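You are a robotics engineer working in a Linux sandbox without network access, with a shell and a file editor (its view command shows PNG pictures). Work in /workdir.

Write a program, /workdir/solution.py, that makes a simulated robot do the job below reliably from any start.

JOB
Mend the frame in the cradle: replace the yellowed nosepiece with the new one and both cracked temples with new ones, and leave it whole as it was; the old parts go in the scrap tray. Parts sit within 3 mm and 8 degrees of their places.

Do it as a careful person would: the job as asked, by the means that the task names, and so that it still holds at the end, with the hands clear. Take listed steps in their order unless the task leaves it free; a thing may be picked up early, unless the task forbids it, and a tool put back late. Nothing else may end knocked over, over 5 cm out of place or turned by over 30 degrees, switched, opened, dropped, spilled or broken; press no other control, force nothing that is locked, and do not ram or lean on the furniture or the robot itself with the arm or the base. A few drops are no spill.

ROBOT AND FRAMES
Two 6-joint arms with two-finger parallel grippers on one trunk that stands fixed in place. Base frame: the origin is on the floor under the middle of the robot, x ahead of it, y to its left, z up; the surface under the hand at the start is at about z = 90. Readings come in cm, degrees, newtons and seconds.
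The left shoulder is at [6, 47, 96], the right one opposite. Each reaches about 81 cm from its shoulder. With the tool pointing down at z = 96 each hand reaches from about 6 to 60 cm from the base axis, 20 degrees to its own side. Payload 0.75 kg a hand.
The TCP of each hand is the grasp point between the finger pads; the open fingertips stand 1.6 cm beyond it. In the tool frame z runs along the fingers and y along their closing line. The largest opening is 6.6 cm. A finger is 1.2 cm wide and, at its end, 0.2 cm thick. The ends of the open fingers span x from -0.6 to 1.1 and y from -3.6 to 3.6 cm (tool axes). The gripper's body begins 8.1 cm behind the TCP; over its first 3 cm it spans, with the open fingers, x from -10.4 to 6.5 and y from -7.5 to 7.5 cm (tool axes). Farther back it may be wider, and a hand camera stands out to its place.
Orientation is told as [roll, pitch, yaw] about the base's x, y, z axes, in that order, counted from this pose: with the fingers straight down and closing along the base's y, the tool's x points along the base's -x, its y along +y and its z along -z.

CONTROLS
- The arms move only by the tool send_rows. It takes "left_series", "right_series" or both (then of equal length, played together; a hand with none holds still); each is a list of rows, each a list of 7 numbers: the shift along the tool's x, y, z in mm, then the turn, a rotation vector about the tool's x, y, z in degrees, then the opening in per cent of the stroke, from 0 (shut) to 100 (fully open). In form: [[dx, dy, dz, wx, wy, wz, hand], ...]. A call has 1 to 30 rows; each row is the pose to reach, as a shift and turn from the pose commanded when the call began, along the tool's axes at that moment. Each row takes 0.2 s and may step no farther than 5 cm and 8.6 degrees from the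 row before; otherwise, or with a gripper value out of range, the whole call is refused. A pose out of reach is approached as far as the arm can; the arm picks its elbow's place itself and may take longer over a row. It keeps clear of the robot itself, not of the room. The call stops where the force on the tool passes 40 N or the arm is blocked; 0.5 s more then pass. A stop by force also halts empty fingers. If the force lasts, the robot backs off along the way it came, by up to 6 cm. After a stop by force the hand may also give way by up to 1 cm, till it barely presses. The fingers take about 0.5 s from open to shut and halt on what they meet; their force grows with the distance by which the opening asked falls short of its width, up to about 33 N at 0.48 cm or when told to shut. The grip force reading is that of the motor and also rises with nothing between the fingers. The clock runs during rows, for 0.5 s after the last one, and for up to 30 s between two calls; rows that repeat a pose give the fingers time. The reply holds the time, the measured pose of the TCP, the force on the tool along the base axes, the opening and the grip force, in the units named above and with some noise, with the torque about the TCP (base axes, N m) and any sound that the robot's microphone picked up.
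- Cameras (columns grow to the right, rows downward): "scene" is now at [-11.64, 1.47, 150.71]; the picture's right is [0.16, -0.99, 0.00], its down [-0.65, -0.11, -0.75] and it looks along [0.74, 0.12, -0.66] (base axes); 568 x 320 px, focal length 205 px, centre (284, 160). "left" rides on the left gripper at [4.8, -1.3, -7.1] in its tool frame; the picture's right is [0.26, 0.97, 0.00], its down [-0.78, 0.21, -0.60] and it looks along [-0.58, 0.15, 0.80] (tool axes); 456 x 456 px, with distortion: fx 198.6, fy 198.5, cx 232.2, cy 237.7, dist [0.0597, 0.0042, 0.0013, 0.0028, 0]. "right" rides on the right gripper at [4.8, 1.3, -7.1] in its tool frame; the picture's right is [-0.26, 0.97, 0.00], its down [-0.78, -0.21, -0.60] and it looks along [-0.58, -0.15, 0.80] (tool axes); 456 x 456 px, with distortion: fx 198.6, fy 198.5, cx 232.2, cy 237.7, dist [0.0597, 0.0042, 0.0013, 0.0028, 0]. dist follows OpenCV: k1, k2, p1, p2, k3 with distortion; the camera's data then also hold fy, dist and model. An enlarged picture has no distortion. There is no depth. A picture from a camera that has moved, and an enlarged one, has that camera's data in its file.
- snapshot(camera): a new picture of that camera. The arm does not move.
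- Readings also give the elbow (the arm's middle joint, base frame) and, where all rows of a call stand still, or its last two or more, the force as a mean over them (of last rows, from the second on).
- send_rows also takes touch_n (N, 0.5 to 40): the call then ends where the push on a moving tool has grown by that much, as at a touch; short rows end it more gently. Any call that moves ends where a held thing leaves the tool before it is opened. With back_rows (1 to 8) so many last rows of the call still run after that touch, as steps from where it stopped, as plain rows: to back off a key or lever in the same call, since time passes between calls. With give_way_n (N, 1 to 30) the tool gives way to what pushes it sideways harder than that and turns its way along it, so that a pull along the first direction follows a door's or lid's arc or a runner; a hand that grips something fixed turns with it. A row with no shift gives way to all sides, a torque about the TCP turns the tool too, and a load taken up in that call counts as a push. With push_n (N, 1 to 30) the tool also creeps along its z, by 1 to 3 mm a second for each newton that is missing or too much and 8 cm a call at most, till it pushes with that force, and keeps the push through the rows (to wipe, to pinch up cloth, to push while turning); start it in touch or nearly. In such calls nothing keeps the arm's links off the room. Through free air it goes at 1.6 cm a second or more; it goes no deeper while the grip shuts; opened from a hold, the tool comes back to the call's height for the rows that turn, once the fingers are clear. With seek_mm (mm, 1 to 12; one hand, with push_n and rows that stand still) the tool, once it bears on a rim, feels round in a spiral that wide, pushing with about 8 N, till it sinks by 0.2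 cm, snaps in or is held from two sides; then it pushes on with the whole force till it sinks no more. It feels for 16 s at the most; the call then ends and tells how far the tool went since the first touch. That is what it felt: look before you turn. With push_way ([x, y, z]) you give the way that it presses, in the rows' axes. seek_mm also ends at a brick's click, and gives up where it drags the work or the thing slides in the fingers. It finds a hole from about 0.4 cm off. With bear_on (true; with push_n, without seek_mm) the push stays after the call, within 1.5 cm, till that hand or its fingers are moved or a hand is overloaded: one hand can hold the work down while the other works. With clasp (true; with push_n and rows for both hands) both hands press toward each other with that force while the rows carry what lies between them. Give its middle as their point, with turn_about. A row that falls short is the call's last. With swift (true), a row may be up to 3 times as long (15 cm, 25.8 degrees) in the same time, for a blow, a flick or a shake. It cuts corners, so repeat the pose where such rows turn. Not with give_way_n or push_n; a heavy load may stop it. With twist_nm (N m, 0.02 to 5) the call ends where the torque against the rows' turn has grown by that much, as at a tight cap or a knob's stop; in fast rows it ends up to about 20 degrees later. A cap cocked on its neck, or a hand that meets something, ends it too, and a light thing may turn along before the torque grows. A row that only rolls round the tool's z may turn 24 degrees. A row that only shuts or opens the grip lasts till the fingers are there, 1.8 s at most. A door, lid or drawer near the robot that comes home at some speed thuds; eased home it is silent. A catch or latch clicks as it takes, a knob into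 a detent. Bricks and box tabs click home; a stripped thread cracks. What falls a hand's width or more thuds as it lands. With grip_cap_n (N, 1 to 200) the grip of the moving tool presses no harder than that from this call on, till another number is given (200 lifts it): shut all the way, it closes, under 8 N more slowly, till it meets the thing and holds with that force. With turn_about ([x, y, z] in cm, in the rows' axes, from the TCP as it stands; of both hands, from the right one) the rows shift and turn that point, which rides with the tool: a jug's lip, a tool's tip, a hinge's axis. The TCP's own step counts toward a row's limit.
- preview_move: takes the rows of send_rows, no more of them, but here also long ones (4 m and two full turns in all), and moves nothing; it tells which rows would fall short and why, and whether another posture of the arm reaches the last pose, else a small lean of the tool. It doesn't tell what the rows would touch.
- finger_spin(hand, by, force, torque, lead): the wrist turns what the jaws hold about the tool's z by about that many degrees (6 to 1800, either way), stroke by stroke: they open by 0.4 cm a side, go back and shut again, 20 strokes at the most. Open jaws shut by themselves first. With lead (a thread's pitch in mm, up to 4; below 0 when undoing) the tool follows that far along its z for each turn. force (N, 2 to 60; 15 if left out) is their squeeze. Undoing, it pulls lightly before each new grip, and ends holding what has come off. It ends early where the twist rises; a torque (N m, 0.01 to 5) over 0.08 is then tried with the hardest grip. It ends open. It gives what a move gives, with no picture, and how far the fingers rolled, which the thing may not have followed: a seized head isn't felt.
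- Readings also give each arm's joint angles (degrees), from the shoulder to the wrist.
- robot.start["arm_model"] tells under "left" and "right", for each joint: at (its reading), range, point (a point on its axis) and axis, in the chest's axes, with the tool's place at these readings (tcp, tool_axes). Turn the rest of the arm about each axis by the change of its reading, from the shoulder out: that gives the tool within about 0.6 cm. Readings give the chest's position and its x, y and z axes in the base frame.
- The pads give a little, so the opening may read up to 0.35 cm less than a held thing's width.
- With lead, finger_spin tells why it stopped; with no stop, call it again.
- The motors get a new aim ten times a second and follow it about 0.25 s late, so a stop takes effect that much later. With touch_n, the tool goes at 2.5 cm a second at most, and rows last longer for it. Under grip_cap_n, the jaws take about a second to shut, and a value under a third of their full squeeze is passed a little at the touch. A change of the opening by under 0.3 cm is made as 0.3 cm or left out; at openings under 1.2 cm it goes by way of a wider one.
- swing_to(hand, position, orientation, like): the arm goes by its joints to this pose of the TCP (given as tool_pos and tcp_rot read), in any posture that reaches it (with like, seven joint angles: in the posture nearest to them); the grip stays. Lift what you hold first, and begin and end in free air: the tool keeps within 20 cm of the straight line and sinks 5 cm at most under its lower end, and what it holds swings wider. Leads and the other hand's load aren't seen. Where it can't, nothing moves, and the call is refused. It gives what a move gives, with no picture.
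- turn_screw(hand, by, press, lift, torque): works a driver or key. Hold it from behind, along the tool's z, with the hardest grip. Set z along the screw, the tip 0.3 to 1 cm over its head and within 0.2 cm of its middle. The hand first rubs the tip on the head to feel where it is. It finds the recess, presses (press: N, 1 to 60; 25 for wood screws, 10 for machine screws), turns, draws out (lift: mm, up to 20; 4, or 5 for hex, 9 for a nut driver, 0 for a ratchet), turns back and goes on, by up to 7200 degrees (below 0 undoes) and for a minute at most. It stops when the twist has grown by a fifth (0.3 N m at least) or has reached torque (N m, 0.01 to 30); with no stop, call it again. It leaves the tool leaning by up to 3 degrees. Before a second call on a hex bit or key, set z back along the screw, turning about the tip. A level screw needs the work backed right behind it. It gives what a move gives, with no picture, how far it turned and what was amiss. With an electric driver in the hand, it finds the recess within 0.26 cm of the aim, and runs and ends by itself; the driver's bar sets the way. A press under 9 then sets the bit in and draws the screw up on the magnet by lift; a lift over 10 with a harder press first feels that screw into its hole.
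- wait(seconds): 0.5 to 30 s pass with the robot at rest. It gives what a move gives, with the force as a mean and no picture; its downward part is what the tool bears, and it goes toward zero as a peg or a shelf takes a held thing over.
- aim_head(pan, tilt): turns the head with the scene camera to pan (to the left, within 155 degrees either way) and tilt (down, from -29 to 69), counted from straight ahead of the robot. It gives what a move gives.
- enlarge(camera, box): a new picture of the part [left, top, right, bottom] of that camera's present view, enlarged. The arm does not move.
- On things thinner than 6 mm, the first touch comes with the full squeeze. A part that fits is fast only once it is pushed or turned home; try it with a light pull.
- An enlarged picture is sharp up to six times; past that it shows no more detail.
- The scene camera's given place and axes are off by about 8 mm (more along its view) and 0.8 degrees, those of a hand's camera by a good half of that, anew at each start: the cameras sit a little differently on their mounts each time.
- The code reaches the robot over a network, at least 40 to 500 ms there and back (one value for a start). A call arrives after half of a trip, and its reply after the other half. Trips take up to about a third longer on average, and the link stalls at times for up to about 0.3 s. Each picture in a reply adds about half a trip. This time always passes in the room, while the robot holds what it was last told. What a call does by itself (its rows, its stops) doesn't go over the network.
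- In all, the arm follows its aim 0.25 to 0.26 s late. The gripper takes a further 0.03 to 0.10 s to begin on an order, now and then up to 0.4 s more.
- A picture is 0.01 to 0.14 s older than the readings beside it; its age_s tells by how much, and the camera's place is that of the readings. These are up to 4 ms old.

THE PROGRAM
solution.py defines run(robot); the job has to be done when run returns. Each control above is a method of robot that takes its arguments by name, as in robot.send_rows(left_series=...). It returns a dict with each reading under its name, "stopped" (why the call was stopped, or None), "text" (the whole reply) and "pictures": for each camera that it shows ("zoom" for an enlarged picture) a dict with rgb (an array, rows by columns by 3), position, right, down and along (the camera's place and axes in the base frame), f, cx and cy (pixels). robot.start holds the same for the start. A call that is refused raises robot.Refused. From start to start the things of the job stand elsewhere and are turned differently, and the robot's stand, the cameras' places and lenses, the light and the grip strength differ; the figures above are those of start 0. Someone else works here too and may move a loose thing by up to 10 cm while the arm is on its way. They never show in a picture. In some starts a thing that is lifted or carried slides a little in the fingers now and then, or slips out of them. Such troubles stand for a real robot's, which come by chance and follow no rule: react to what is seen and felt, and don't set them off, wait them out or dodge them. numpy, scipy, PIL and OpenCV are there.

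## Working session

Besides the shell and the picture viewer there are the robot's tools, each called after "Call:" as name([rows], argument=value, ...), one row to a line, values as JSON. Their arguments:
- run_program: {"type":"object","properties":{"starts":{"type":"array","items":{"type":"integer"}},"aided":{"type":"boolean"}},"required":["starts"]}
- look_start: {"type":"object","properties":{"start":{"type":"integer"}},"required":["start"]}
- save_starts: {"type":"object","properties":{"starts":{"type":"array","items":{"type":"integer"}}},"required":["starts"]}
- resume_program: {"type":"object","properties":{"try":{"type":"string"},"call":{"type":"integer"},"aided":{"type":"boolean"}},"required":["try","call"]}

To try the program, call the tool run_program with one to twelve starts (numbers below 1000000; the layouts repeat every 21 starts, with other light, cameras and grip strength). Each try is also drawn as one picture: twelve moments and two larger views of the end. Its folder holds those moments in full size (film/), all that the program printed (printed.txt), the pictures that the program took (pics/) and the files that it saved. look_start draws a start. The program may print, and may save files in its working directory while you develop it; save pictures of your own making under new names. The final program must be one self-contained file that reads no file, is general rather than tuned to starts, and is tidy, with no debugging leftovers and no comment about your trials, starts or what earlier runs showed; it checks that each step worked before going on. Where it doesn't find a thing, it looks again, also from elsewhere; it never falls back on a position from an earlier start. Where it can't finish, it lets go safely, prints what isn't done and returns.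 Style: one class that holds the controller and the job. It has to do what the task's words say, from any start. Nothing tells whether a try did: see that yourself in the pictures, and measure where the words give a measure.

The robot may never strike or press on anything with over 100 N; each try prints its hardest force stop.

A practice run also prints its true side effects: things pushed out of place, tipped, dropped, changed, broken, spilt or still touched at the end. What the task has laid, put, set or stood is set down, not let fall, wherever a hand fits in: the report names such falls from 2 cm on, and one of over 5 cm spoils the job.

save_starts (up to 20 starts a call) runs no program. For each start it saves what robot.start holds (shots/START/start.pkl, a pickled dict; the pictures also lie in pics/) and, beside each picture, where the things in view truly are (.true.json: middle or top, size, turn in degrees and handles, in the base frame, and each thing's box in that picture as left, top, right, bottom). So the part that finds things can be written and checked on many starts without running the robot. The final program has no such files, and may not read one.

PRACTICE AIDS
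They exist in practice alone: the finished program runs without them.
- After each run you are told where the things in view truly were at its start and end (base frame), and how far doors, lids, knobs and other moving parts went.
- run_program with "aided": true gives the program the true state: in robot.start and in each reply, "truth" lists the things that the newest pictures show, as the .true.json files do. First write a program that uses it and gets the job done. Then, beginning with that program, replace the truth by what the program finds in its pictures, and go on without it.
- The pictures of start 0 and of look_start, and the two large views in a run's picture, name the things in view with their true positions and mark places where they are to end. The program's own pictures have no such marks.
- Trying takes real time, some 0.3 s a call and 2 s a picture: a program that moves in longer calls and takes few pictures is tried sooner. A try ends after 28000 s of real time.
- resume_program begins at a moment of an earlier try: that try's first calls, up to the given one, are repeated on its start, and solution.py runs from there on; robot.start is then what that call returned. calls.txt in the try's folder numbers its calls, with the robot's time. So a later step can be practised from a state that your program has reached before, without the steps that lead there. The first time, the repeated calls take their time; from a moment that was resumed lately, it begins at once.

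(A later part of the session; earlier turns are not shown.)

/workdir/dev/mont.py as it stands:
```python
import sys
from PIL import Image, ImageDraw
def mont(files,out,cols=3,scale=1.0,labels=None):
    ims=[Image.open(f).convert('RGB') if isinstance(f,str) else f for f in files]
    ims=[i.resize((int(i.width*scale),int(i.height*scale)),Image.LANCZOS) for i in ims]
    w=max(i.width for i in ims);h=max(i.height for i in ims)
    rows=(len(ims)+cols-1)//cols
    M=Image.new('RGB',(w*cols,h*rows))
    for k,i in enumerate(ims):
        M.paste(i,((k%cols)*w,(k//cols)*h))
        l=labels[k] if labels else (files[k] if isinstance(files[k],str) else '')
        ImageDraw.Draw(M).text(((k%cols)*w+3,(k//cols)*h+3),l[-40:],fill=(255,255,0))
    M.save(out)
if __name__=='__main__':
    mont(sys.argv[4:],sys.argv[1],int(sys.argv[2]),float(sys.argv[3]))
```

View /workdir/dev/m.png

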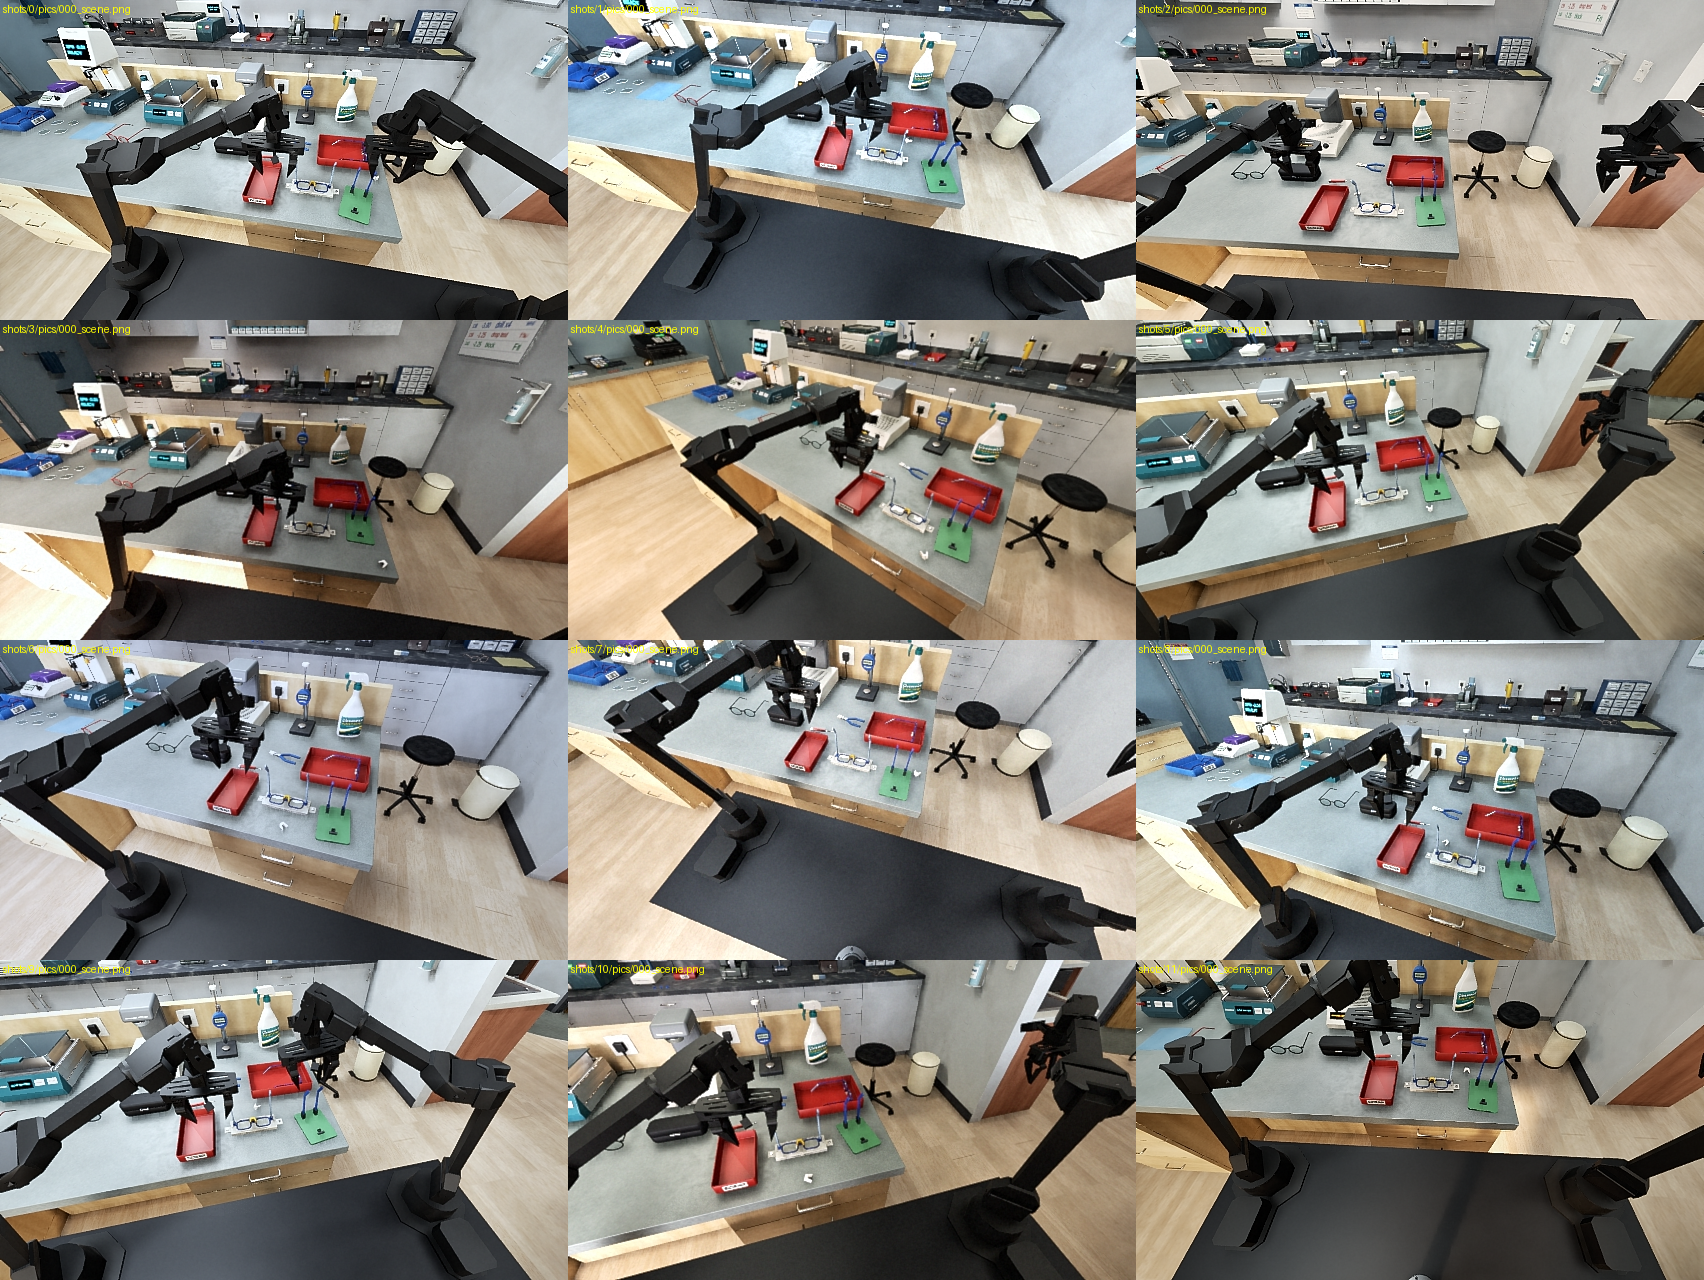

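```bash
cd /workdir; cat > dev/lib0.py <<'E'
import numpy as np, json, pickle
from scipy.spatial.transform import Rotation as Rot
from PIL import Image
R0=np.diag([-1.,1,-1])
def rpy2R(r): return Rot.from_euler('xyz',r,degrees=True).as_matrix()@R0
def R2rpy(R): return Rot.from_matrix(R@R0).as_euler('xyz',degrees=True)
class Base:
    def __init__(s,robot):
        s.r=robot; s.last=robot.start
        s.cmd={h:s.pose(h) for h in ('left','right')}
        s.grip={'left':100,'right':100}
        s.n=0
    def pose(s,h):
        return np.array(s.last[h+'_tool_pos'],float),rpy2R(s.last[h+'_tcp_rot'])
    def upd(s,rep):
        s.last={**s.last,**rep}; return rep
    def move(s,h,p,R=None,g=None,step=3.0,astep=7,hold=0,**kw):
        p0,Rc=s.cmd[h]
        if R is None: R=Rc
        if g is not None: s.grip[h]=g
        p=np.array(p,float)
        d=Rc.T@(p-p0); w=Rot.from_matrix(Rc.T@R).as_rotvec(degrees=True)
        n=int(max(1,np.ceil(np.linalg.norm(d)/step),np.ceil(np.linalg.norm(w)/astep)))
        if n+hold>30:
            s.move(h,(p+p0)/2,Rc@Rot.from_rotvec(w/2,degrees=True).as_matrix(),g,step,astep,**kw)
            return s.move(h,p,R,g,step,astep,hold,**kw)
        rows=[[*(d*10*k/n),*(w*k/n),s.grip[h]] for k in list(range(1,n+1))+[n]*hold]
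        rows=[[float(x) for x in r] for r in rows]
        rep=s.upd(s.r.send_rows(**{h+'_series':rows},**kw))
        s.cmd[h]=(p,R)
        return rep
    def show(s,h,tag=''):
        L=s.last
        print(tag,h,'t',L['time_s'],'cmd',np.round(s.cmd[h][0],2),np.round(R2rpy(s.cmd[h][1]),1),'pos',L[h+'_tool_pos'],L[h+'_tcp_rot'],'F',L[h+'_ft_force'],'gap',L[h+'_finger_gap'],L[h+'_grasp_force'],'stop',L['stopped'])
    def proj(s,cam,P):
        d=np.array(P,float)-cam['position']; z=d@cam['along']
        x=d@cam['right']/z; y=d@cam['down']/z
        if 'dist' in cam:
            k=cam['dist']; r2=x*x+y*y; f=1+k[0]*r2+k[1]*r2*r2
            x,y=x*f+2*k[2]*x*y+k[3]*(r2+2*x*x),y*f+k[2]*(r2+2*y*y)+2*k[3]*x*y
        return np.array([cam['cx']+cam['f']*x,cam['cy']+cam.get('fy',cam['f'])*y])
E
cat dev/lib0.py > solution.py; cat >> solution.py <<'E'
def run(robot):
    b=Base(robot)
    print(robot.start.keys())
    print([t for t in robot.start.get('truth',[])][:3])
    rep=robot.enlarge(camera='scene',box=[280,150,390,230]); print(rep['text']); print({k:{a:(v if a!='rgb' else v.shape) for a,v in p.items()} for k,p in rep['pictures'].items()})
    rep=b.move('left',[33,5,112]); b.show('left'); print(rep['text']); print(rep['pictures'].keys())
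    rep=b.move('left',[34,-1,99],hold=2); b.show('left')
    rep=robot.snapshot(camera='left'); print(rep['text'])
    cam=rep['pictures']['left']
    for P,w in (([40,-1,92.5],50),([40,5.4,92.5],50),([40,-7.3,92.5],50),([40,-1,92.5],130)):
        u=b.proj(cam,P); print(u)
        rep=robot.enlarge(camera='left',box=[int(max(0,u[0]-w)),int(max(0,u[1]-w)),int(min(456,u[0]+w)),int(min(456,u[1]+w))])
        print({k:{a:(v if a!='rgb' else v.shape) for a,v in p.items()} for k,p in rep['pictures'].items()}, rep['time_s'] if 'time_s' in rep else None)
    rep=b.move('right',[31,-16.5,99],hold=2); b.show('right')
    cam=robot.snapshot(camera='right')['pictures']['right']
    for P,w in (([39,-17.5,93],60),([32,-16,92.5],60),([49.3,-25.4,90.6],25)):
        u=b.proj(cam,P); print(u)
        rep=robot.enlarge(camera='right',box=[int(max(0,u[0]-w)),int(max(0,u[1]-w)),int(min(456,u[0]+w)),int(min(456,u[1]+w))])
E
```

```text
(no output)
```

Call:
run_program(starts=[0], aided=true)

```text
start 0: the program ran to its end; ended at 10 s after 13 calls; force stops 0; side effects: none; picture: runs/002_start0/film.png
truly, at the start (base frame, cm): glasses front middle [40.0, -1.0, 91.8], turned -90.0 degrees; new nosepiece middle [49.3, -25.4, 90.6], turned 81.0 degrees; new temple middle [39.6, -15.2, 97.9], turned -103.0 degrees; new temple middle [38.5, -19.9, 97.9], turned -103.0 degrees; cracked temple middle [39.9, 5.4, 98.9], turned -90.0 degrees; cracked temple middle [39.9, -7.3, 98.9], turned -90.0 degrees; scrap tray top [39.5, 17.5, 90.4], turned -90.0 degrees; spares board middle [35.6, -16.8, 91.7], turned -103.0 degrees; scrap tray middle [39.5, 17.5, 91.7], turned -90.0 degrees; blue round glasses left temple middle [55.4, -14.5, 92.9], turned to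 0.0 degrees (shut 85.0, open 0.0); optical screwdriver middle [54.7, 17.4, 90.5], turned -84.0 degrees; glasses middle [62.0, -22.0, 92.5], turned 0.0 degrees; job tray middle [62.0, -14.0, 92.1], turned 0.0 degrees; right bench top drawer middle [41.6, -2.0, 77.3], slid to -0.0 (shut 0.0, open 29.0); black glasses case lid middle [57.0, 36.0, 94.6], turned to -0.0 degrees (shut 0.0, open 105.0); blue round glasses right temple middle [68.6, -14.5, 92.9], turned to 0.0 degrees (shut 85.0, open 0.0)
truly, at the end (base frame, cm): glasses front middle [40.0, -1.0, 91.8], turned -90.0 degrees; new nosepiece middle [49.3, -25.4, 90.6], turned 81.0 degrees; new temple middle [39.6, -15.2, 97.9], turned -103.0 degrees; new temple middle [38.5, -19.9, 97.9], turned -103.0 degrees; yellowed nosepiece middle [40.2, -1.0, 92.6], turned -90.0 degrees; cracked temple middle [39.9, 5.4, 98.9], turned -90.0 degrees; scrap tray top [39.5, 17.5, 90.4], turned -90.0 degrees; spares board middle [35.6, -16.8, 91.7], turned -103.0 degrees; scrap tray middle [39.5, 17.5, 91.7], turned -90.0 degrees; right bench top drawer middle [41.6, -2.0, 77.3], slid to -0.0 (shut 0.0, open 29.0); blue round glasses left temple middle [55.4, -14.5, 92.9], turned to 0.0 degrees (shut 85.0, open 0.0); optical screwdriver middle [54.7, 17.4, 90.5], turned -84.0 degrees; glasses middle [62.0, -22.0, 92.5], turned 0.0 degrees; job tray middle [62.0, -14.0, 92.1], turned 0.0 degrees; nose pad pliers middle [64.7, 8.1, 90.5], turned 80.0 degrees; nose pad pliers arm middle [66.7, 7.4, 90.5], turned to -0.0 degrees (shut 0.0, open 25.0)
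truly, parts that move: blue round glasses left temple turns from 85 (shut) to 0 (open) degrees: 0 at the start, 0 to 0 on the way, 0 at the end; right bench top drawer slides from 0 (shut) to 290 (open) mm: -0 at the start, -0 to -0 on the way, -0 at the end; black glasses case lid turns from 0 (shut) to 105 (open) degrees: -0 at the start, -0 to -0 on the way, -0 at the end; blue round glasses right temple turns from 85 (shut) to 0 (open) degrees: 0 at the start, 0 to 0 on the way, 0 at the end; nose pad pliers arm turns from 0 (shut) to 25 (open) degrees: -0 at the start, -0 to -0 on the way, -0 at the end
4.1, 5.2, -2.6] gap 6.6 0.1 stop None
time_s: 1.7
left_tool_pos: [31.69, 6.0, 112.03]
left_tcp_rot: [0.8, 0.3, -0.1]
left_ft_force: [-4.1, 5.2, -2.6]
left_ft_torque: [-0.06, -0.06, 0.09]
left_finger_gap: 6.6
left_grasp_force: 0.1
left_joint angles: [58.0, 40.6, 0.0, 14.7, -0.1, 125.6, 57.8]
left_elbow: [18.7, 26.62, 114.89]
left hand out of reach, approached as far as the arm can: row 3 (row 3: joint 5 at its end (1 is at the shoulder); short by 1.6 cm and 0.0 degrees)
right_tool_pos: [30.04, -18.75, 111.3]
right_tcp_rot: [-0.7, 0.6, 0.2]
right_ft_force: [0.2, 1.4, 1.4]
right_ft_torque: [-0.1, 0.02, 0.02]
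right_finger_gap: 6.6
right_grasp_force: 0.0
right_joint angles: [49.6, 3.9, 0.0, 75.0, 0.0, 102.0, 49.4]
right_elbow: [11.21, -40.9, 125.5]
left joints allow a turn about the tool's z of: [230.0, -110.0]
chest position: [0.0, -0.01, 96.01]
chest axes: [[1.0, 0.0, 0.0], [0.0, 1.0, 0.0], [0.0, 0.0, 1.0]]
head pan, tilt: [9.2, 41.5]
dict_keys([])
 left t 3.9 cmd [34. -1. 99.] [ 1.1  0.5 -0.2] pos [33.06, 0.1, 99.25] [0.8, 0.3, -0.2] F [-1.2, 3.2, 1.1] gap 6.6 0.0 stop None
taken
[199.70503485 247.61644829]
{'zoom': {'position': array([ 28.3 ,  -1.23, 106.35]), 'right': array([-0.2519,  0.9677,  0.0144]), 'down': array([0.779 , 0.1939, 0.5963]), 'along': array([ 0.5743,  0.1614, -0.8026]), 'f': 909.5, 'cx': 378.7, 'cy': 186.1, 'age_s': 0.014, 'rgb': (456, 456, 3)}} None
[266.68581067 260.18681963]
{'zoom': {'position': array([ 28.3 ,  -1.24, 106.34]), 'right': array([-0.2519,  0.9677,  0.0145]), 'down': array([0.779 , 0.1938, 0.5963]), 'along': array([ 0.5742,  0.1615, -0.8026]), 'f': 911.7, 'cx': 75.7, 'cy': 127.1, 'age_s': 0.028, 'rgb': (456, 456, 3)}} None
[124.58695458 233.82665873]
{'zoom': {'position': array([ 28.3 ,  -1.24, 106.34]), 'right': array([-0.2519,  0.9677,  0.0146]), 'down': array([0.779 , 0.1937, 0.5963]), 'along': array([ 0.5742,  0.1616, -0.8026]), 'f': 911.7, 'cx': 712.9, 'cy': 249.6, 'age_s': 0.031, 'rgb': (456, 456, 3)}} None
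[199.70503485 247.61644829]
{'zoom': {'position': array([ 28.3 ,  -1.24, 106.33]), 'right': array([-0.2519,  0.9677,  0.0148]), 'down': array([0.7791, 0.1937, 0.5963]), 'along': array([ 0.5741,  0.1616, -0.8026]), 'f': 357.3, 'cx': 284.6, 'cy': 212.9, 'age_s': 0.045, 'rgb': (456, 456, 3)}} None
 right t 8.0 cmd [ 31.  -16.5  99. ] [-0.9  0.7  0.2] pos [31.27, -16.56, 99.57] [-0.4, 0.3, 0.3] F [1.4, 0.5, 3.7] gap 6.6 0.0 stop None
[242.85288044 259.32762654]
[241.61288418 182.69555304]
[202.78427227 311.68421039]
```

```bash
cd /workdir; ls runs/002_start0 runs/002_start0/pics; cat runs/002_start0/calls.txt; head -c 2500 runs/002_start0/printed.txt; python3 dev/mont.py dev/m.png 3 1 runs/002_start0/pics/*.png
```

```text
runs/002_start0:
calls.txt
film
film.png
pics
printed.txt
solution.py

runs/002_start0/pics:
000_left.json
000_left.png
000_right.json
000_right.png
000_scene.json
000_scene.png
001_zoom.json
001_zoom.png
004_left.json
004_left.png
005_zoom.json
005_zoom.png
006_zoom.json
006_zoom.png
007_zoom.json
007_zoom.png
009_zoom.json
009_zoom.png
011_right.json
011_right.png
012_zoom.json
012_zoom.png
013_zoom.json
013_zoom.png
014_zoom.json
014_zoom.png
1 0.1 s enlarge
2 1.7 s send_rows
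3 3.9 s send_rows
4 4.2 s snapshot
5 4.5 s enlarge
6 4.9 s enlarge
7 5.3 s enlarge
8 5.7 s enlarge
9 8.0 s send_rows
10 8.2 s snapshot
11 8.6 s enlarge
12 9.0 s enlarge
13 9.4 s enlarge
dict_keys(['stopped', 'text', 'time_s', 'left_tool_pos', 'left_tcp_rot', 'left_ft_force', 'left_ft_torque', 'left_finger_gap', 'left_grasp_force', 'left_joint angles', 'left_elbow', 'right_tool_pos', 'right_tcp_rot', 'right_ft_force', 'right_ft_torque', 'right_finger_gap', 'right_grasp_force', 'right_joint angles', 'right_elbow', 'chest position', 'chest axes', 'head pan, tilt', 'truth', 'pictures', 'arm_model'])
[{'name': 'glasses front', 'centre': [40.0, -1.0, 91.8], 'size': [13.6, 4.3, 1.3], 'yaw': -90.0, 'tilt': 0, 'foot_top_z': [91.2, 92.5]}, {'name': 'new nosepiece', 'centre': [49.3, -25.4, 90.6], 'size': [2.4, 2.1, 1.6], 'yaw': 81.0, 'tilt': 20, 'foot_top_z': [89.4, 91.7]}, {'name': 'new temple', 'centre': [39.6, -15.2, 97.9], 'size': [0.4, 3.0, 13.9], 'yaw': -103.0, 'tilt': 0, 'foot_top_z': [91.0, 104.9]}]
4.00 times; it has an f, cx and cy of its own
{'zoom': {'position': array([-11.64,   1.47, 150.71]), 'right': array([ 0.1601, -0.9871,  0.    ]), 'down': array([-0.6544, -0.1061, -0.7487]), 'along': array([ 0.739 ,  0.1199, -0.6629]), 'f': 819.4, 'cx': 80.0, 'cy': 40.0, 'age_s': 0.035, 'rgb': (320, 568, 3)}}
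 left t 1.7 cmd [ 33.   5. 112.] [ 1.1  0.5 -0.2] pos [31.69, 6.0, 112.03] [0.8, 0.3, -0.1] F [-4.1, 5.2, -2.6] gap 6.6 0.1 stop None
time_s: 1.7
left_tool_pos: [31.69, 6.0, 112.03]
left_tcp_rot: [0.8, 0.3, -0.1]
left_ft_force: [-4.1, 5.2, -2.6]
left_ft_torque: [-0.06, -0.06, 0.09]
left_finger_gap: 6.6
left_grasp_force: 0.1
left_joint angles: [58.0, 40.6, 0.0, 14.7, -0.1, 125.6, 57.8]
left_elbow: [18.7, 26.62, 114.89]
left hand out of reach, approached as far as the arm can: row 3 (row 3: joint 5 at its end (1 is at the shoulder); short by 1.6 cm and 0.0 degrees)
right_tool_pos: [30.04, -18.75, 111.3]
right_tcp_rot: [-0.7, 0.6, 0.2]
right_ft_force: [0.2, 1.4, 1.4]
right_ft_torque: [-0.1, 0.02, 0.02]
right_finger_gap: 6.6
right_grasp_force: 0.0
right_joint angles: [49.6, 3.9, 0.0, 75.0, 0.0, 102.0, 49.4]
right_elbow: [11.21, -40.9, 125.5]
left joints allow a turn about the tool's z of: [230.0, -110.0]
chest position: [0.0, -0.01, 96.01]
chest axes: [[1.0, 0.0, 0.0], [0.0, 1.0, 0.0], [0.0, 0.0, 1.0]]
head pan, tilt: [9.2, 41.5]
dict_keys([])
 left t 3.9 cmd [34. -1. 99.] [ 1.1  0.5 -0.2] pos [33.06, 0.1, 99.25] [0.8, 0.3, -0.2] F [-1.2, 3.2, 1.1] gap 6.6 0.0 stop None
taken
[199.70503485 247.61644829]
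{'zoom': {'position': array([ 28.3 ,  -1.23, 106.35]), 'right': array([-0.2519,  0.9677,  0.0144]), 'down': array([0.779 , 0.1939, 0.5963]), 'alo
```

View /workdir/dev/m.png

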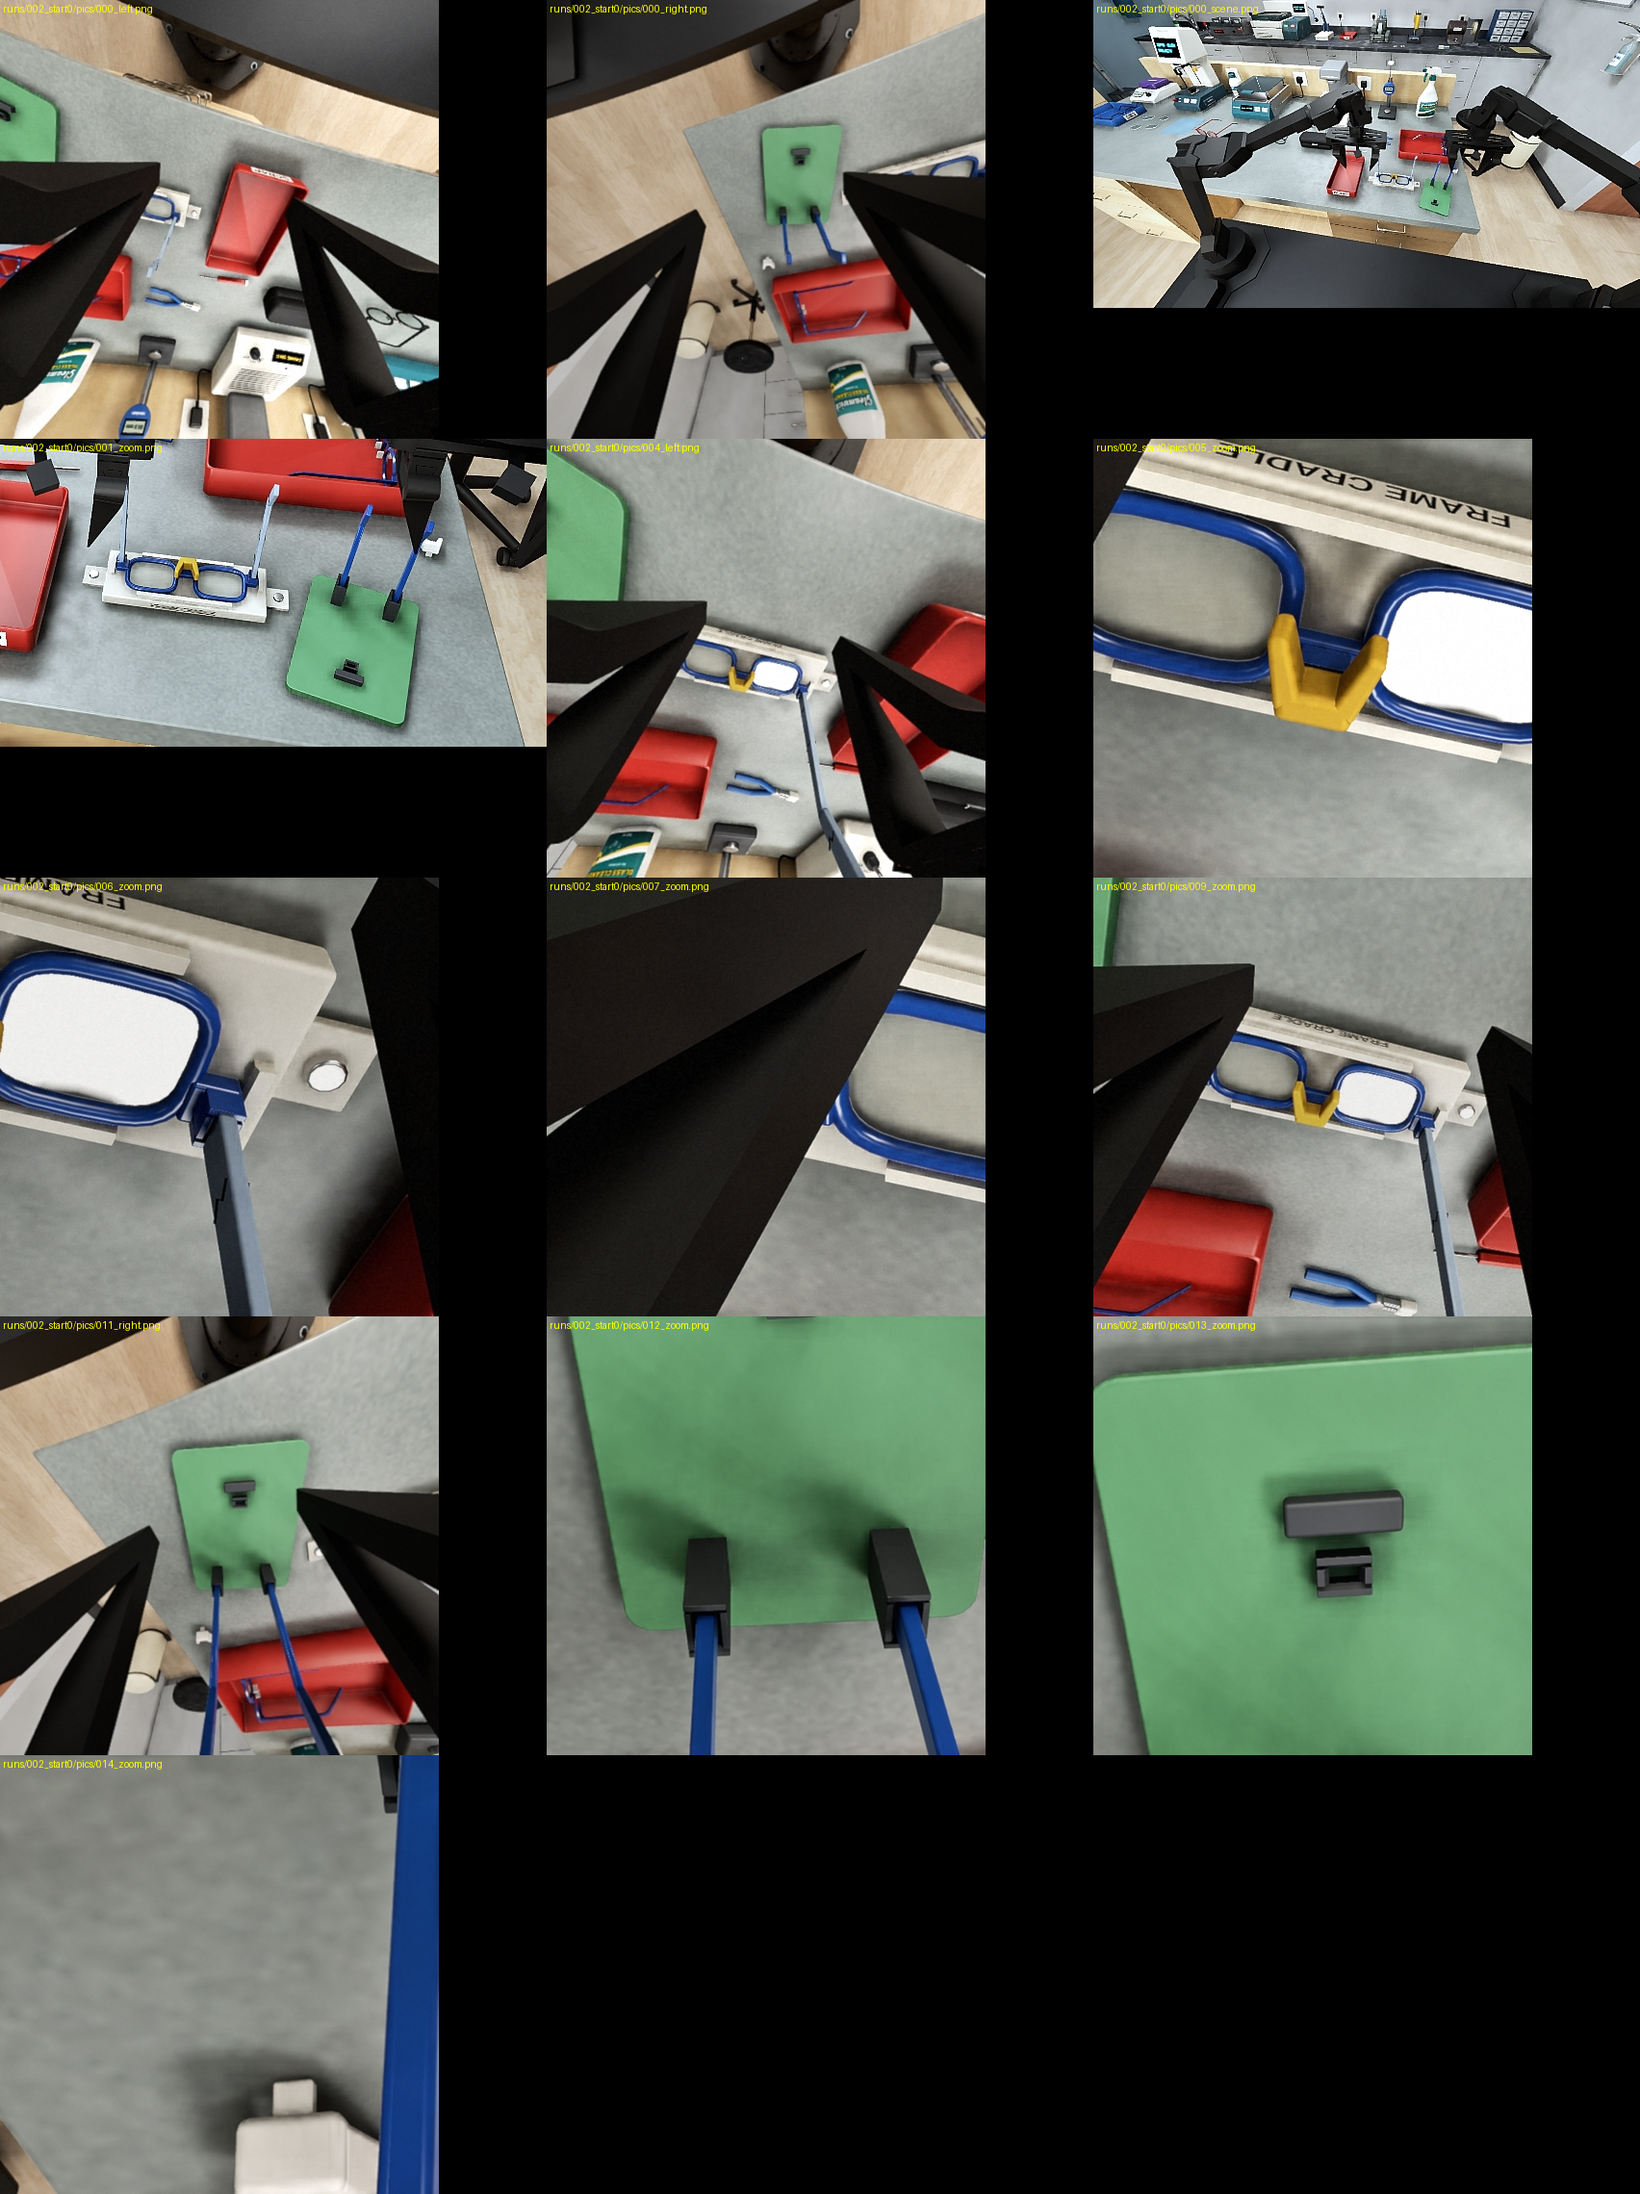

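```bash
cd /workdir; cat > dev/lib0.py <<'E'
import numpy as np, json, pickle
from scipy.spatial.transform import Rotation as Rot
from PIL import Image
R0=np.diag([-1.,1,-1])
def rpy2R(r): return Rot.from_euler('xyz',r,degrees=True).as_matrix()@R0
def R2rpy(R): return Rot.from_matrix(R@R0).as_euler('xyz',degrees=True)
def ori(yaw,tilt=0,spin=0):
    # fingers lean forward by tilt, heading yaw
    return Rot.from_euler('z',yaw,degrees=True).as_matrix()@Rot.from_euler('y',-tilt,degrees=True).as_matrix()@R0@Rot.from_euler('z',spin,degrees=True).as_matrix()
class Base:
    def __init__(s,robot):
        s.r=robot; s.last=dict(robot.start)
        s.grip={h:(100 if s.last[h+'_finger_gap']>6 else (0 if s.last[h+'_grasp_force']>5 else s.last[h+'_finger_gap']/6.6*100)) for h in ('left','right')}
        s.n=0; s.log=[]
    def pose(s,h):
        return np.array(s.last[h+'_tool_pos'],float),rpy2R(s.last[h+'_tcp_rot'])
    def upd(s,rep):
        s.last={**s.last,**rep}; return rep
    def rel(s,h,d,w=(0,0,0),g=None,step=3.0,astep=7,hold=0,**kw):
        p0,Rc=s.pose(h)
        if g is not None: s.grip[h]=g
        d=Rc.T@np.array(d,float); w=Rc.T@np.array(w,float)
        n=int(max(1,np.ceil(np.linalg.norm(d)/step),np.ceil(np.linalg.norm(w)/astep)))
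        rows=[[*(d*10*k/n),*(w*k/n),s.grip[h]] for k in list(range(1,n+1))+[n]*hold]
        rows=[[float(x) for x in r] for r in rows]
        rep=s.upd(s.r.send_rows(**{h+'_series':rows},**kw))
        for l in rep['text'].split('\n'):
            if not l.startswith(('time_s','left_','right_','chest','head pan')) and 'joints allow' not in l: print('   >>',l)
        return rep
    def move(s,h,p,R=None,n=1,**kw):
        for i in range(n):
            p0,Rc=s.pose(h)
            if R is None: R=Rc
            rep=s.rel(h,np.array(p)-p0,Rot.from_matrix(R@Rc.T).as_rotvec(degrees=True),**kw)
        return rep
    def show(s,h,tag=''):
        L=s.last
        print(tag,h,'t',L['time_s'],'pos',L[h+'_tool_pos'],L[h+'_tcp_rot'],'F',L[h+'_ft_force'],'gap',L[h+'_finger_gap'],L[h+'_grasp_force'],'stop',L['stopped'])
    def truth(s,*names):
        for t in s.last.get('truth',[]):
            if any(n in t['name'] for n in names) and 'centre' in t: print('      T',t['name'],t['centre'],t.get('yaw'),t.get('tilt'))
    def proj(s,cam,P):
        d=np.array(P,float)-cam['position']; z=d@cam['along']
        x=d@cam['right']/z; y=d@cam['down']/z
        if 'dist' in cam:
            k=cam['dist']; r2=x*x+y*y; f=1+k[0]*r2+k[1]*r2*r2
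            x,y=x*f+2*k[2]*x*y+k[3]*(r2+2*x*x),y*f+k[2]*(r2+2*y*y)+2*k[3]*x*y
        return np.array([cam['cx']+cam['f']*x,cam['cy']+cam.get('fy',cam['f'])*y])
    def cam(s,h):
        if h=='scene': return s.r.start['pictures']['scene']
        p,R=s.pose(h); sg=1 if h=='left' else -1
        return dict(position=p+R@np.array([4.8,-1.3*sg,-7.1]),right=R@np.array([.256*sg,.967,0]),down=R@np.array([-.775,.206*sg,-.598]),along=R@np.array([-.578,.153*sg,.801]),f=198.6,cx=230,cy=232)
    def zoom(s,h,P,w):
        u=s.proj(s.cam(h),P); W,H=(568,320) if h=='scene' else (456,456)
        wy=w*H/W
        u=[np.clip(u[0],w,W-w),np.clip(u[1],wy,H-wy)]
        rep=s.upd(s.r.enlarge(camera=h,box=[int(u[0]-w),int(u[1]-wy),int(u[0]+w),int(u[1]+wy)]))
        return rep['pictures']['zoom']
    def snap(s,h): return s.upd(s.r.snapshot(camera=h))['pictures'][h]
E
cat dev/lib0.py > solution.py; cat >> solution.py <<'E'
def run(robot):
    b=Base(robot)
    b.move('left',[30,6,108],ori(0,20)); b.show('left')
    b.move('left',[36,5.4,101],ori(0,20)); b.show('left')
    for d in ([.2,0,0],)*5+([-.2,0,0],)*7+([0,.2,0],)*5+([0,-.2,0],)*7+([0,0,.2],)*5+([0,0,-.2],)*7:
        b.rel('left',d); b.show('left',str(d))
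    b.move('left',[41.1,5.4,98.5],ori(0,20),n=3); b.show('left')
    b.move('right',[33,-5,99],ori(45,55),n=2); b.show('right')
    b.snap('left'); b.zoom('right',[41,5,97],90)
    b.zoom('scene',[41,3,98],48)
    b.rel('left',[0,0,0],g=0,hold=3); b.show('left')
    b.snap('left');b.zoom('right',[41,5,97],90)
    for i in range(8):
        b.rel('left',[0,0,.5]); b.show('left')
        if i%2: b.zoom('right',[41,3,95],90); b.truth('front','cracked')
E
```

```text
(no output)
```

Call:
run_program(starts=[0], aided=true)

```text
start 0: the program ran to its end; ended at 58 s after 61 calls; force stops 0; side effects: mend left old is still touched; picture: runs/003_start0/film.png
truly, at the start (base frame, cm): glasses front middle [40.0, -1.0, 91.8], turned -90.0 degrees; new nosepiece middle [49.3, -25.4, 90.6], turned 81.0 degrees; new temple middle [39.6, -15.2, 97.9], turned -103.0 degrees; new temple middle [38.5, -19.9, 97.9], turned -103.0 degrees; cracked temple middle [39.9, 5.4, 98.9], turned -90.0 degrees; cracked temple middle [39.9, -7.3, 98.9], turned -90.0 degrees; scrap tray top [39.5, 17.5, 90.4], turned -90.0 degrees; spares board middle [35.6, -16.8, 91.7], turned -103.0 degrees; scrap tray middle [39.5, 17.5, 91.7], turned -90.0 degrees; blue round glasses left temple middle [55.4, -14.5, 92.9], turned to 0.0 degrees (shut 85.0, open 0.0); optical screwdriver middle [54.7, 17.4, 90.5], turned -84.0 degrees; glasses middle [62.0, -22.0, 92.5], turned 0.0 degrees; job tray middle [62.0, -14.0, 92.1], turned 0.0 degrees; right bench top drawer middle [41.6, -2.0, 77.3], slid to -0.0 (shut 0.0, open 29.0); black glasses case lid middle [57.0, 36.0, 94.6], turned to -0.0 degrees (shut 0.0, open 105.0); blue round glasses right temple middle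 [68.6, -14.5, 92.9], turned to 0.0 degrees (shut 85.0, open 0.0)
truly, at the end (base frame, cm): glasses front middle [39.9, -1.1, 95.4], turned -89.0 degrees; yellowed nosepiece middle [40.1, -1.1, 96.1], turned -89.0 degrees; cracked temple middle [40.1, 5.4, 102.3], turned -89.0 degrees; cracked temple middle [40.4, -7.3, 102.5], turned -89.0 degrees; scrap tray top [39.5, 17.5, 90.4], turned -90.0 degrees; spares board middle [35.6, -16.8, 91.7], turned -103.0 degrees; scrap tray middle [39.5, 17.5, 91.7], turned -90.0 degrees; optical screwdriver middle [54.7, 17.4, 90.5], turned -84.0 degrees; right bench top drawer middle [41.6, -2.0, 77.3], slid to -0.0 (shut 0.0, open 29.0); blue round glasses left temple middle [55.4, -14.5, 92.9], turned to 0.0 degrees (shut 85.0, open 0.0); nose pad pliers middle [64.7, 8.1, 90.5], turned 80.0 degrees; nose pad pliers arm middle [66.7, 7.4, 90.5], turned to -0.0 degrees (shut 0.0, open 25.0); job tray middle [62.0, -14.0, 92.1], turned 0.0 degrees; glasses middle [62.0, -22.0, 92.5], turned 0.0 degrees; blue round glasses right temple middle [68.6, -14.5, 92.9], turned to 0.0 degrees (shut 85.0, open 0.0); black glasses case lid middle [57.0, 36.0, 94.6], turned to -0.0 degrees (shut 0.0, open 105.0)
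truly, parts that move: blue round glasses left temple turns from 85 (shut) to 0 (open) degrees: 0 at the start, 0 to 0 on the way, 0 at the end; right bench top drawer slides from 0 (shut) to 290 (open) mm: -0 at the start, -0 to -0 on the way, -0 at the end; black glasses case lid turns from 0 (shut) to 105 (open) degrees: -0 at the start, -0 to -0 on the way, -0 at the end; blue round glasses right temple turns from 85 (shut) to 0 (open) degrees: 0 at the start, 0 to 0 on the way, 0 at the end; nose pad pliers arm turns from 0 (shut) to 25 (open) degrees: -0 at the start, -0 to -0 on the way, -0 at the end
3.0] gap 6.6 0.1 stop None
[0, 0, -0.2] left t 32.1 pos [35.77, 5.23, 101.03] [0.8, -19.9, 0.4] F [-2.8, 4.7, -1.5] gap 6.6 0.0 stop None
[0, 0, -0.2] left t 33.1 pos [35.84, 5.11, 101.07] [0.6, -20.1, 0.4] F [0.4, -0.1, 1.1] gap 6.6 0.0 stop None
[0, 0, -0.2] left t 34.0 pos [35.85, 5.08, 100.97] [0.4, -20.1, 0.4] F [1.9, -3.7, 2.8] gap 6.6 0.0 stop None
[0, 0, -0.2] left t 35.0 pos [35.85, 5.05, 100.91] [0.3, -20.2, 0.3] F [2.6, -2.1, 3.1] gap 6.6 0.1 stop None
[0, 0, -0.2] left t 36.0 pos [35.83, 5.06, 100.71] [0.3, -20.2, 0.2] F [2.0, -4.2, 2.2] gap 6.6 0.1 stop None
[0, 0, -0.2] left t 37.0 pos [35.82, 5.03, 100.47] [0.3, -20.1, 0.2] F [2.7, -3.5, 3.9] gap 6.6 0.0 stop None
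[0, 0, -0.2] left t 37.9 pos [35.8, 5.07, 100.28] [0.4, -20.1, 0.2] F [2.1, -4.2, 2.7] gap 6.6 0.1 stop None
 left t 41.0 pos [41.33, 5.24, 98.62] [-0.4, -20.2, 0.2] F [3.2, -3.4, 6.3] gap 6.6 0.0 stop None
 right t 44.9 pos [32.9, -5.04, 99.06] [-0.8, -55.5, 46.2] F [0.5, 0.2, 2.9] gap 6.6 0.1 stop None
 left t 47.9 pos [41.29, 5.34, 98.61] [0.0, -20.1, -0.3] F [-0.3, 1.9, 5.4] gap 0.34 33.0 stop None
 left t 49.7 pos [41.25, 5.39, 98.61] [0.2, -20.1, -0.4] F [-4.0, 6.5, -1.2] gap 0.34 32.8 stop None
 left t 50.7 pos [41.1, 5.5, 98.75] [0.6, -19.5, -0.4] F [-5.8, 8.1, -3.2] gap 0.32 33.0 stop None
      T glasses front [39.9, -1.0, 92.2] -89.0 4
      T cracked temple [40.1, 5.4, 99.1] -89.0 4
      T cracked temple [40.3, -7.3, 99.2] -89.0 4
 left t 52.0 pos [41.1, 5.45, 99.17] [0.6, -19.5, -0.5] F [-5.9, 7.6, -3.8] gap 0.32 32.7 stop None
 left t 53.0 pos [41.09, 5.47, 99.71] [0.6, -19.5, -0.4] F [-6.1, 8.5, -4.3] gap 0.32 32.8 stop None
      T glasses front [39.9, -1.0, 93.1] -89.0 4
      T cracked temple [40.1, 5.4, 100.1] -89.0 4
      T cracked temple [40.3, -7.3, 100.2] -89.0 4
 left t 54.4 pos [41.08, 5.47, 100.17] [0.6, -19.5, -0.4] F [-5.4, 7.8, -3.6] gap 0.32 33.1 stop None
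 left t 55.3 pos [41.08, 5.46, 100.67] [0.6, -19.5, -0.4] F [-5.3, 8.4, -4.1] gap 0.32 32.8 stop None
      T glasses front [39.9, -1.0, 94.1] -89.0 4
      T cracked temple [40.1, 5.4, 101.0] -89.0 4
      T cracked temple [40.3, -7.3, 101.2] -89.0 4
 left t 56.7 pos [41.08, 5.45, 101.2] [0.5, -19.6, -0.4] F [-5.7, 9.1, -3.6] gap 0.32 32.8 stop None
 left t 57.7 pos [41.07, 5.4, 101.88] [0.4, -19.6, -0.3] F [-7.4, 10.6, -4.6] gap 0.32 33.3 stop None
      T glasses front [39.9, -1.1, 95.4] -89.0 4
      T cracked temple [40.1, 5.4, 102.3] -89.0 4
      T cracked temple [40.4, -7.3, 102.5] -89.0 4
```

```bash
cd /workdir; head -36 runs/003_start0/printed.txt | cut -c1-120;  python3 dev/mont.py dev/m.png 3 0.9 $(ls runs/003_start0/pics/*.png | grep -v 000_| head -6)
```

```text
 left t 1.2 pos [29.89, 6.05, 108.64] [-0.7, -19.7, -0.1] F [0.1, 0.0, 2.8] gap 6.6 0.1 stop None
 left t 2.9 pos [35.91, 5.33, 100.82] [0.2, -20.1, 0.3] F [-0.1, -1.4, 1.5] gap 6.6 0.0 stop None
[0.2, 0, 0] left t 3.8 pos [36.07, 5.39, 100.77] [0.2, -20.2, 0.3] F [-2.1, 3.1, 0.7] gap 6.6 0.0 stop None
[0.2, 0, 0] left t 4.8 pos [36.16, 5.42, 100.68] [0.3, -20.2, 0.2] F [-3.4, 4.8, 0.1] gap 6.6 0.1 stop None
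[0.2, 0, 0] left t 5.8 pos [36.41, 5.47, 100.53] [0.5, -20.1, 0.1] F [-7.2, 10.3, -2.6] gap 6.6 0.1 stop None
[0.2, 0, 0] left t 6.8 pos [36.58, 5.52, 100.45] [0.7, -20.1, 0.1] F [-6.4, 9.1, -3.5] gap 6.6 0.0 stop None
[0.2, 0, 0] left t 7.8 pos [36.79, 5.57, 100.47] [0.6, -20.1, 0.1] F [-6.1, 10.0, -2.2] gap 6.6 0.0 stop None
[-0.2, 0, 0] left t 8.7 pos [36.81, 5.5, 100.51] [0.6, -20.2, 0.1] F [-4.5, 6.5, -2.5] gap 6.6 0.0 stop None
[-0.2, 0, 0] left t 9.7 pos [36.81, 5.5, 100.51] [0.6, -20.2, 0.1] F [-0.8, 2.6, -1.3] gap 6.6 0.0 stop None
[-0.2, 0, 0] left t 10.7 pos [36.8, 5.49, 100.45] [0.6, -20.1, 0.2] F [3.5, -5.1, 3.3] gap 6.6 0.1 stop None
[-0.2, 0, 0] left t 11.6 pos [36.58, 5.43, 100.3] [0.7, -20.0, 0.1] F [4.0, -6.2, 3.1] gap 6.6 0.1 stop None
[-0.2, 0, 0] left t 12.6 pos [36.28, 5.37, 100.11] [0.9, -19.9, 0.0] F [5.4, -8.2, 2.1] gap 6.6 0.0 stop None
[-0.2, 0, 0] left t 13.6 pos [36.08, 5.43, 99.85] [1.2, -19.7, 0.0] F [6.2, -9.7, 2.8] gap 6.6 0.0 stop None
[-0.2, 0, 0] left t 14.5 pos [35.89, 5.36, 99.75] [1.3, -19.6, 0.0] F [6.9, -11.4, 1.9] gap 6.6 0.1 stop None
[0, 0.2, 0] left t 15.5 pos [35.82, 5.51, 99.65] [1.4, -19.6, -0.1] F [6.9, -11.3, 1.8] gap 6.6 0.0 stop None
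[0, 0.2, 0] left t 16.5 pos [35.72, 5.65, 99.73] [1.3, -19.6, -0.2] F [5.9, -11.4, 1.4] gap 6.6 0.0 stop None
[0, 0.2, 0] left t 17.4 pos [35.67, 5.79, 99.67] [1.3, -19.6, -0.3] F [6.2, -11.9, 2.2] gap 6.6 0.0 stop None
[0, 0.2, 0] left t 18.4 pos [35.6, 5.91, 99.7] [1.3, -19.6, -0.3] F [5.6, -11.2, 1.5] gap 6.6 0.0 stop None
[0, 0.2, 0] left t 19.4 pos [35.67, 6.06, 99.69] [1.2, -19.7, -0.2] F [6.0, -10.5, 2.5] gap 6.6 0.0 stop None
[0, -0.2, 0] left t 20.4 pos [35.64, 6.14, 99.76] [1.2, -19.7, -0.2] F [1.5, -1.1, -1.7] gap 6.6 0.1 stop None
[0, -0.2, 0] left t 21.4 pos [35.66, 6.13, 99.93] [1.2, -19.7, -0.1] F [-2.6, 4.0, -3.0] gap 6.6 0.1 stop None
[0, -0.2, 0] left t 22.4 pos [35.71, 5.96, 100.31] [0.8, -19.9, 0.1] F [-4.8, 8.7, -2.7] gap 6.6 0.2 stop None
[0, -0.2, 0] left t 23.3 pos [35.79, 5.87, 100.55] [0.6, -20.0, 0.3] F [-4.9, 10.5, -2.6] gap 6.6 0.1 stop None
[0, -0.2, 0] left t 24.3 pos [35.86, 5.71, 100.45] [0.6, -20.0, 0.3] F [-5.2, 10.3, -2.5] gap 6.6 0.1 stop None
[0, -0.2, 0] left t 25.2 pos [35.8, 5.49, 100.44] [0.7, -20.0, 0.2] F [-6.0, 10.5, -2.9] gap 6.6 0.1 stop None
[0, -0.2, 0] left t 26.2 pos [35.91, 5.25, 100.39] [0.7, -20.0, 0.2] F [-4.2, 9.4, -3.0] gap 6.6 0.0 stop None
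[0, 0, 0.2] left t 27.2 pos [35.83, 5.24, 100.45] [0.8, -20.0, 0.1] F [-3.9, 8.2, -2.7] gap 6.6 0.1 stop None
[0, 0, 0.2] left t 28.1 pos [35.84, 5.21, 100.65] [0.7, -20.0, 0.3] F [-1.6, 3.8, -0.7] gap 6.6 0.0 stop None
[0, 0, 0.2] left t 29.2 pos [35.8, 5.29, 100.66] [0.9, -19.9, 0.3] F [-4.1, 8.9, -3.6] gap 6.6 0.0 stop None
[0, 0, 0.2] left t 30.2 pos [35.79, 5.24, 100.92] [0.9, -19.9, 0.4] F [-4.5, 8.5, -3.2] gap 6.6 0.1 stop None
[0, 0, 0.2] left t 31.1 pos [35.75, 5.3, 100.98] [1.0, -19.9, 0.4] F [-4.1, 6.3, -3.0] gap 6.6 0.1 stop None
[0, 0, -0.2] left t 32.1 pos [35.77, 5.23, 101.03] [0.8, -19.9, 0.4] F [-2.8, 4.7, -1.5] gap 6.6 0.0 stop None
[0, 0, -0.2] left t 33.1 pos [35.84, 5.11, 101.07] [0.6, -20.1, 0.4] F [0.4, -0.1, 1.1] gap 6.6 0.0 stop None
[0, 0, -0.2] left t 34.0 pos [35.85, 5.08, 100.97] [0.4, -20.1, 0.4] F [1.9, -3.7, 2.8] gap 6.6 0.0 stop None
[0, 0, -0.2] left t 35.0 pos [35.85, 5.05, 100.91] [0.3, -20.2, 0.3] F [2.6, -2.1, 3.1] gap 6.6 0.1 stop None
[0, 0, -0.2] left t 36.0 pos [35.83, 5.06, 100.71] [0.3, -20.2, 0.2] F [2.0, -4.2, 2.2] gap 6.6 0.1 stop None
```

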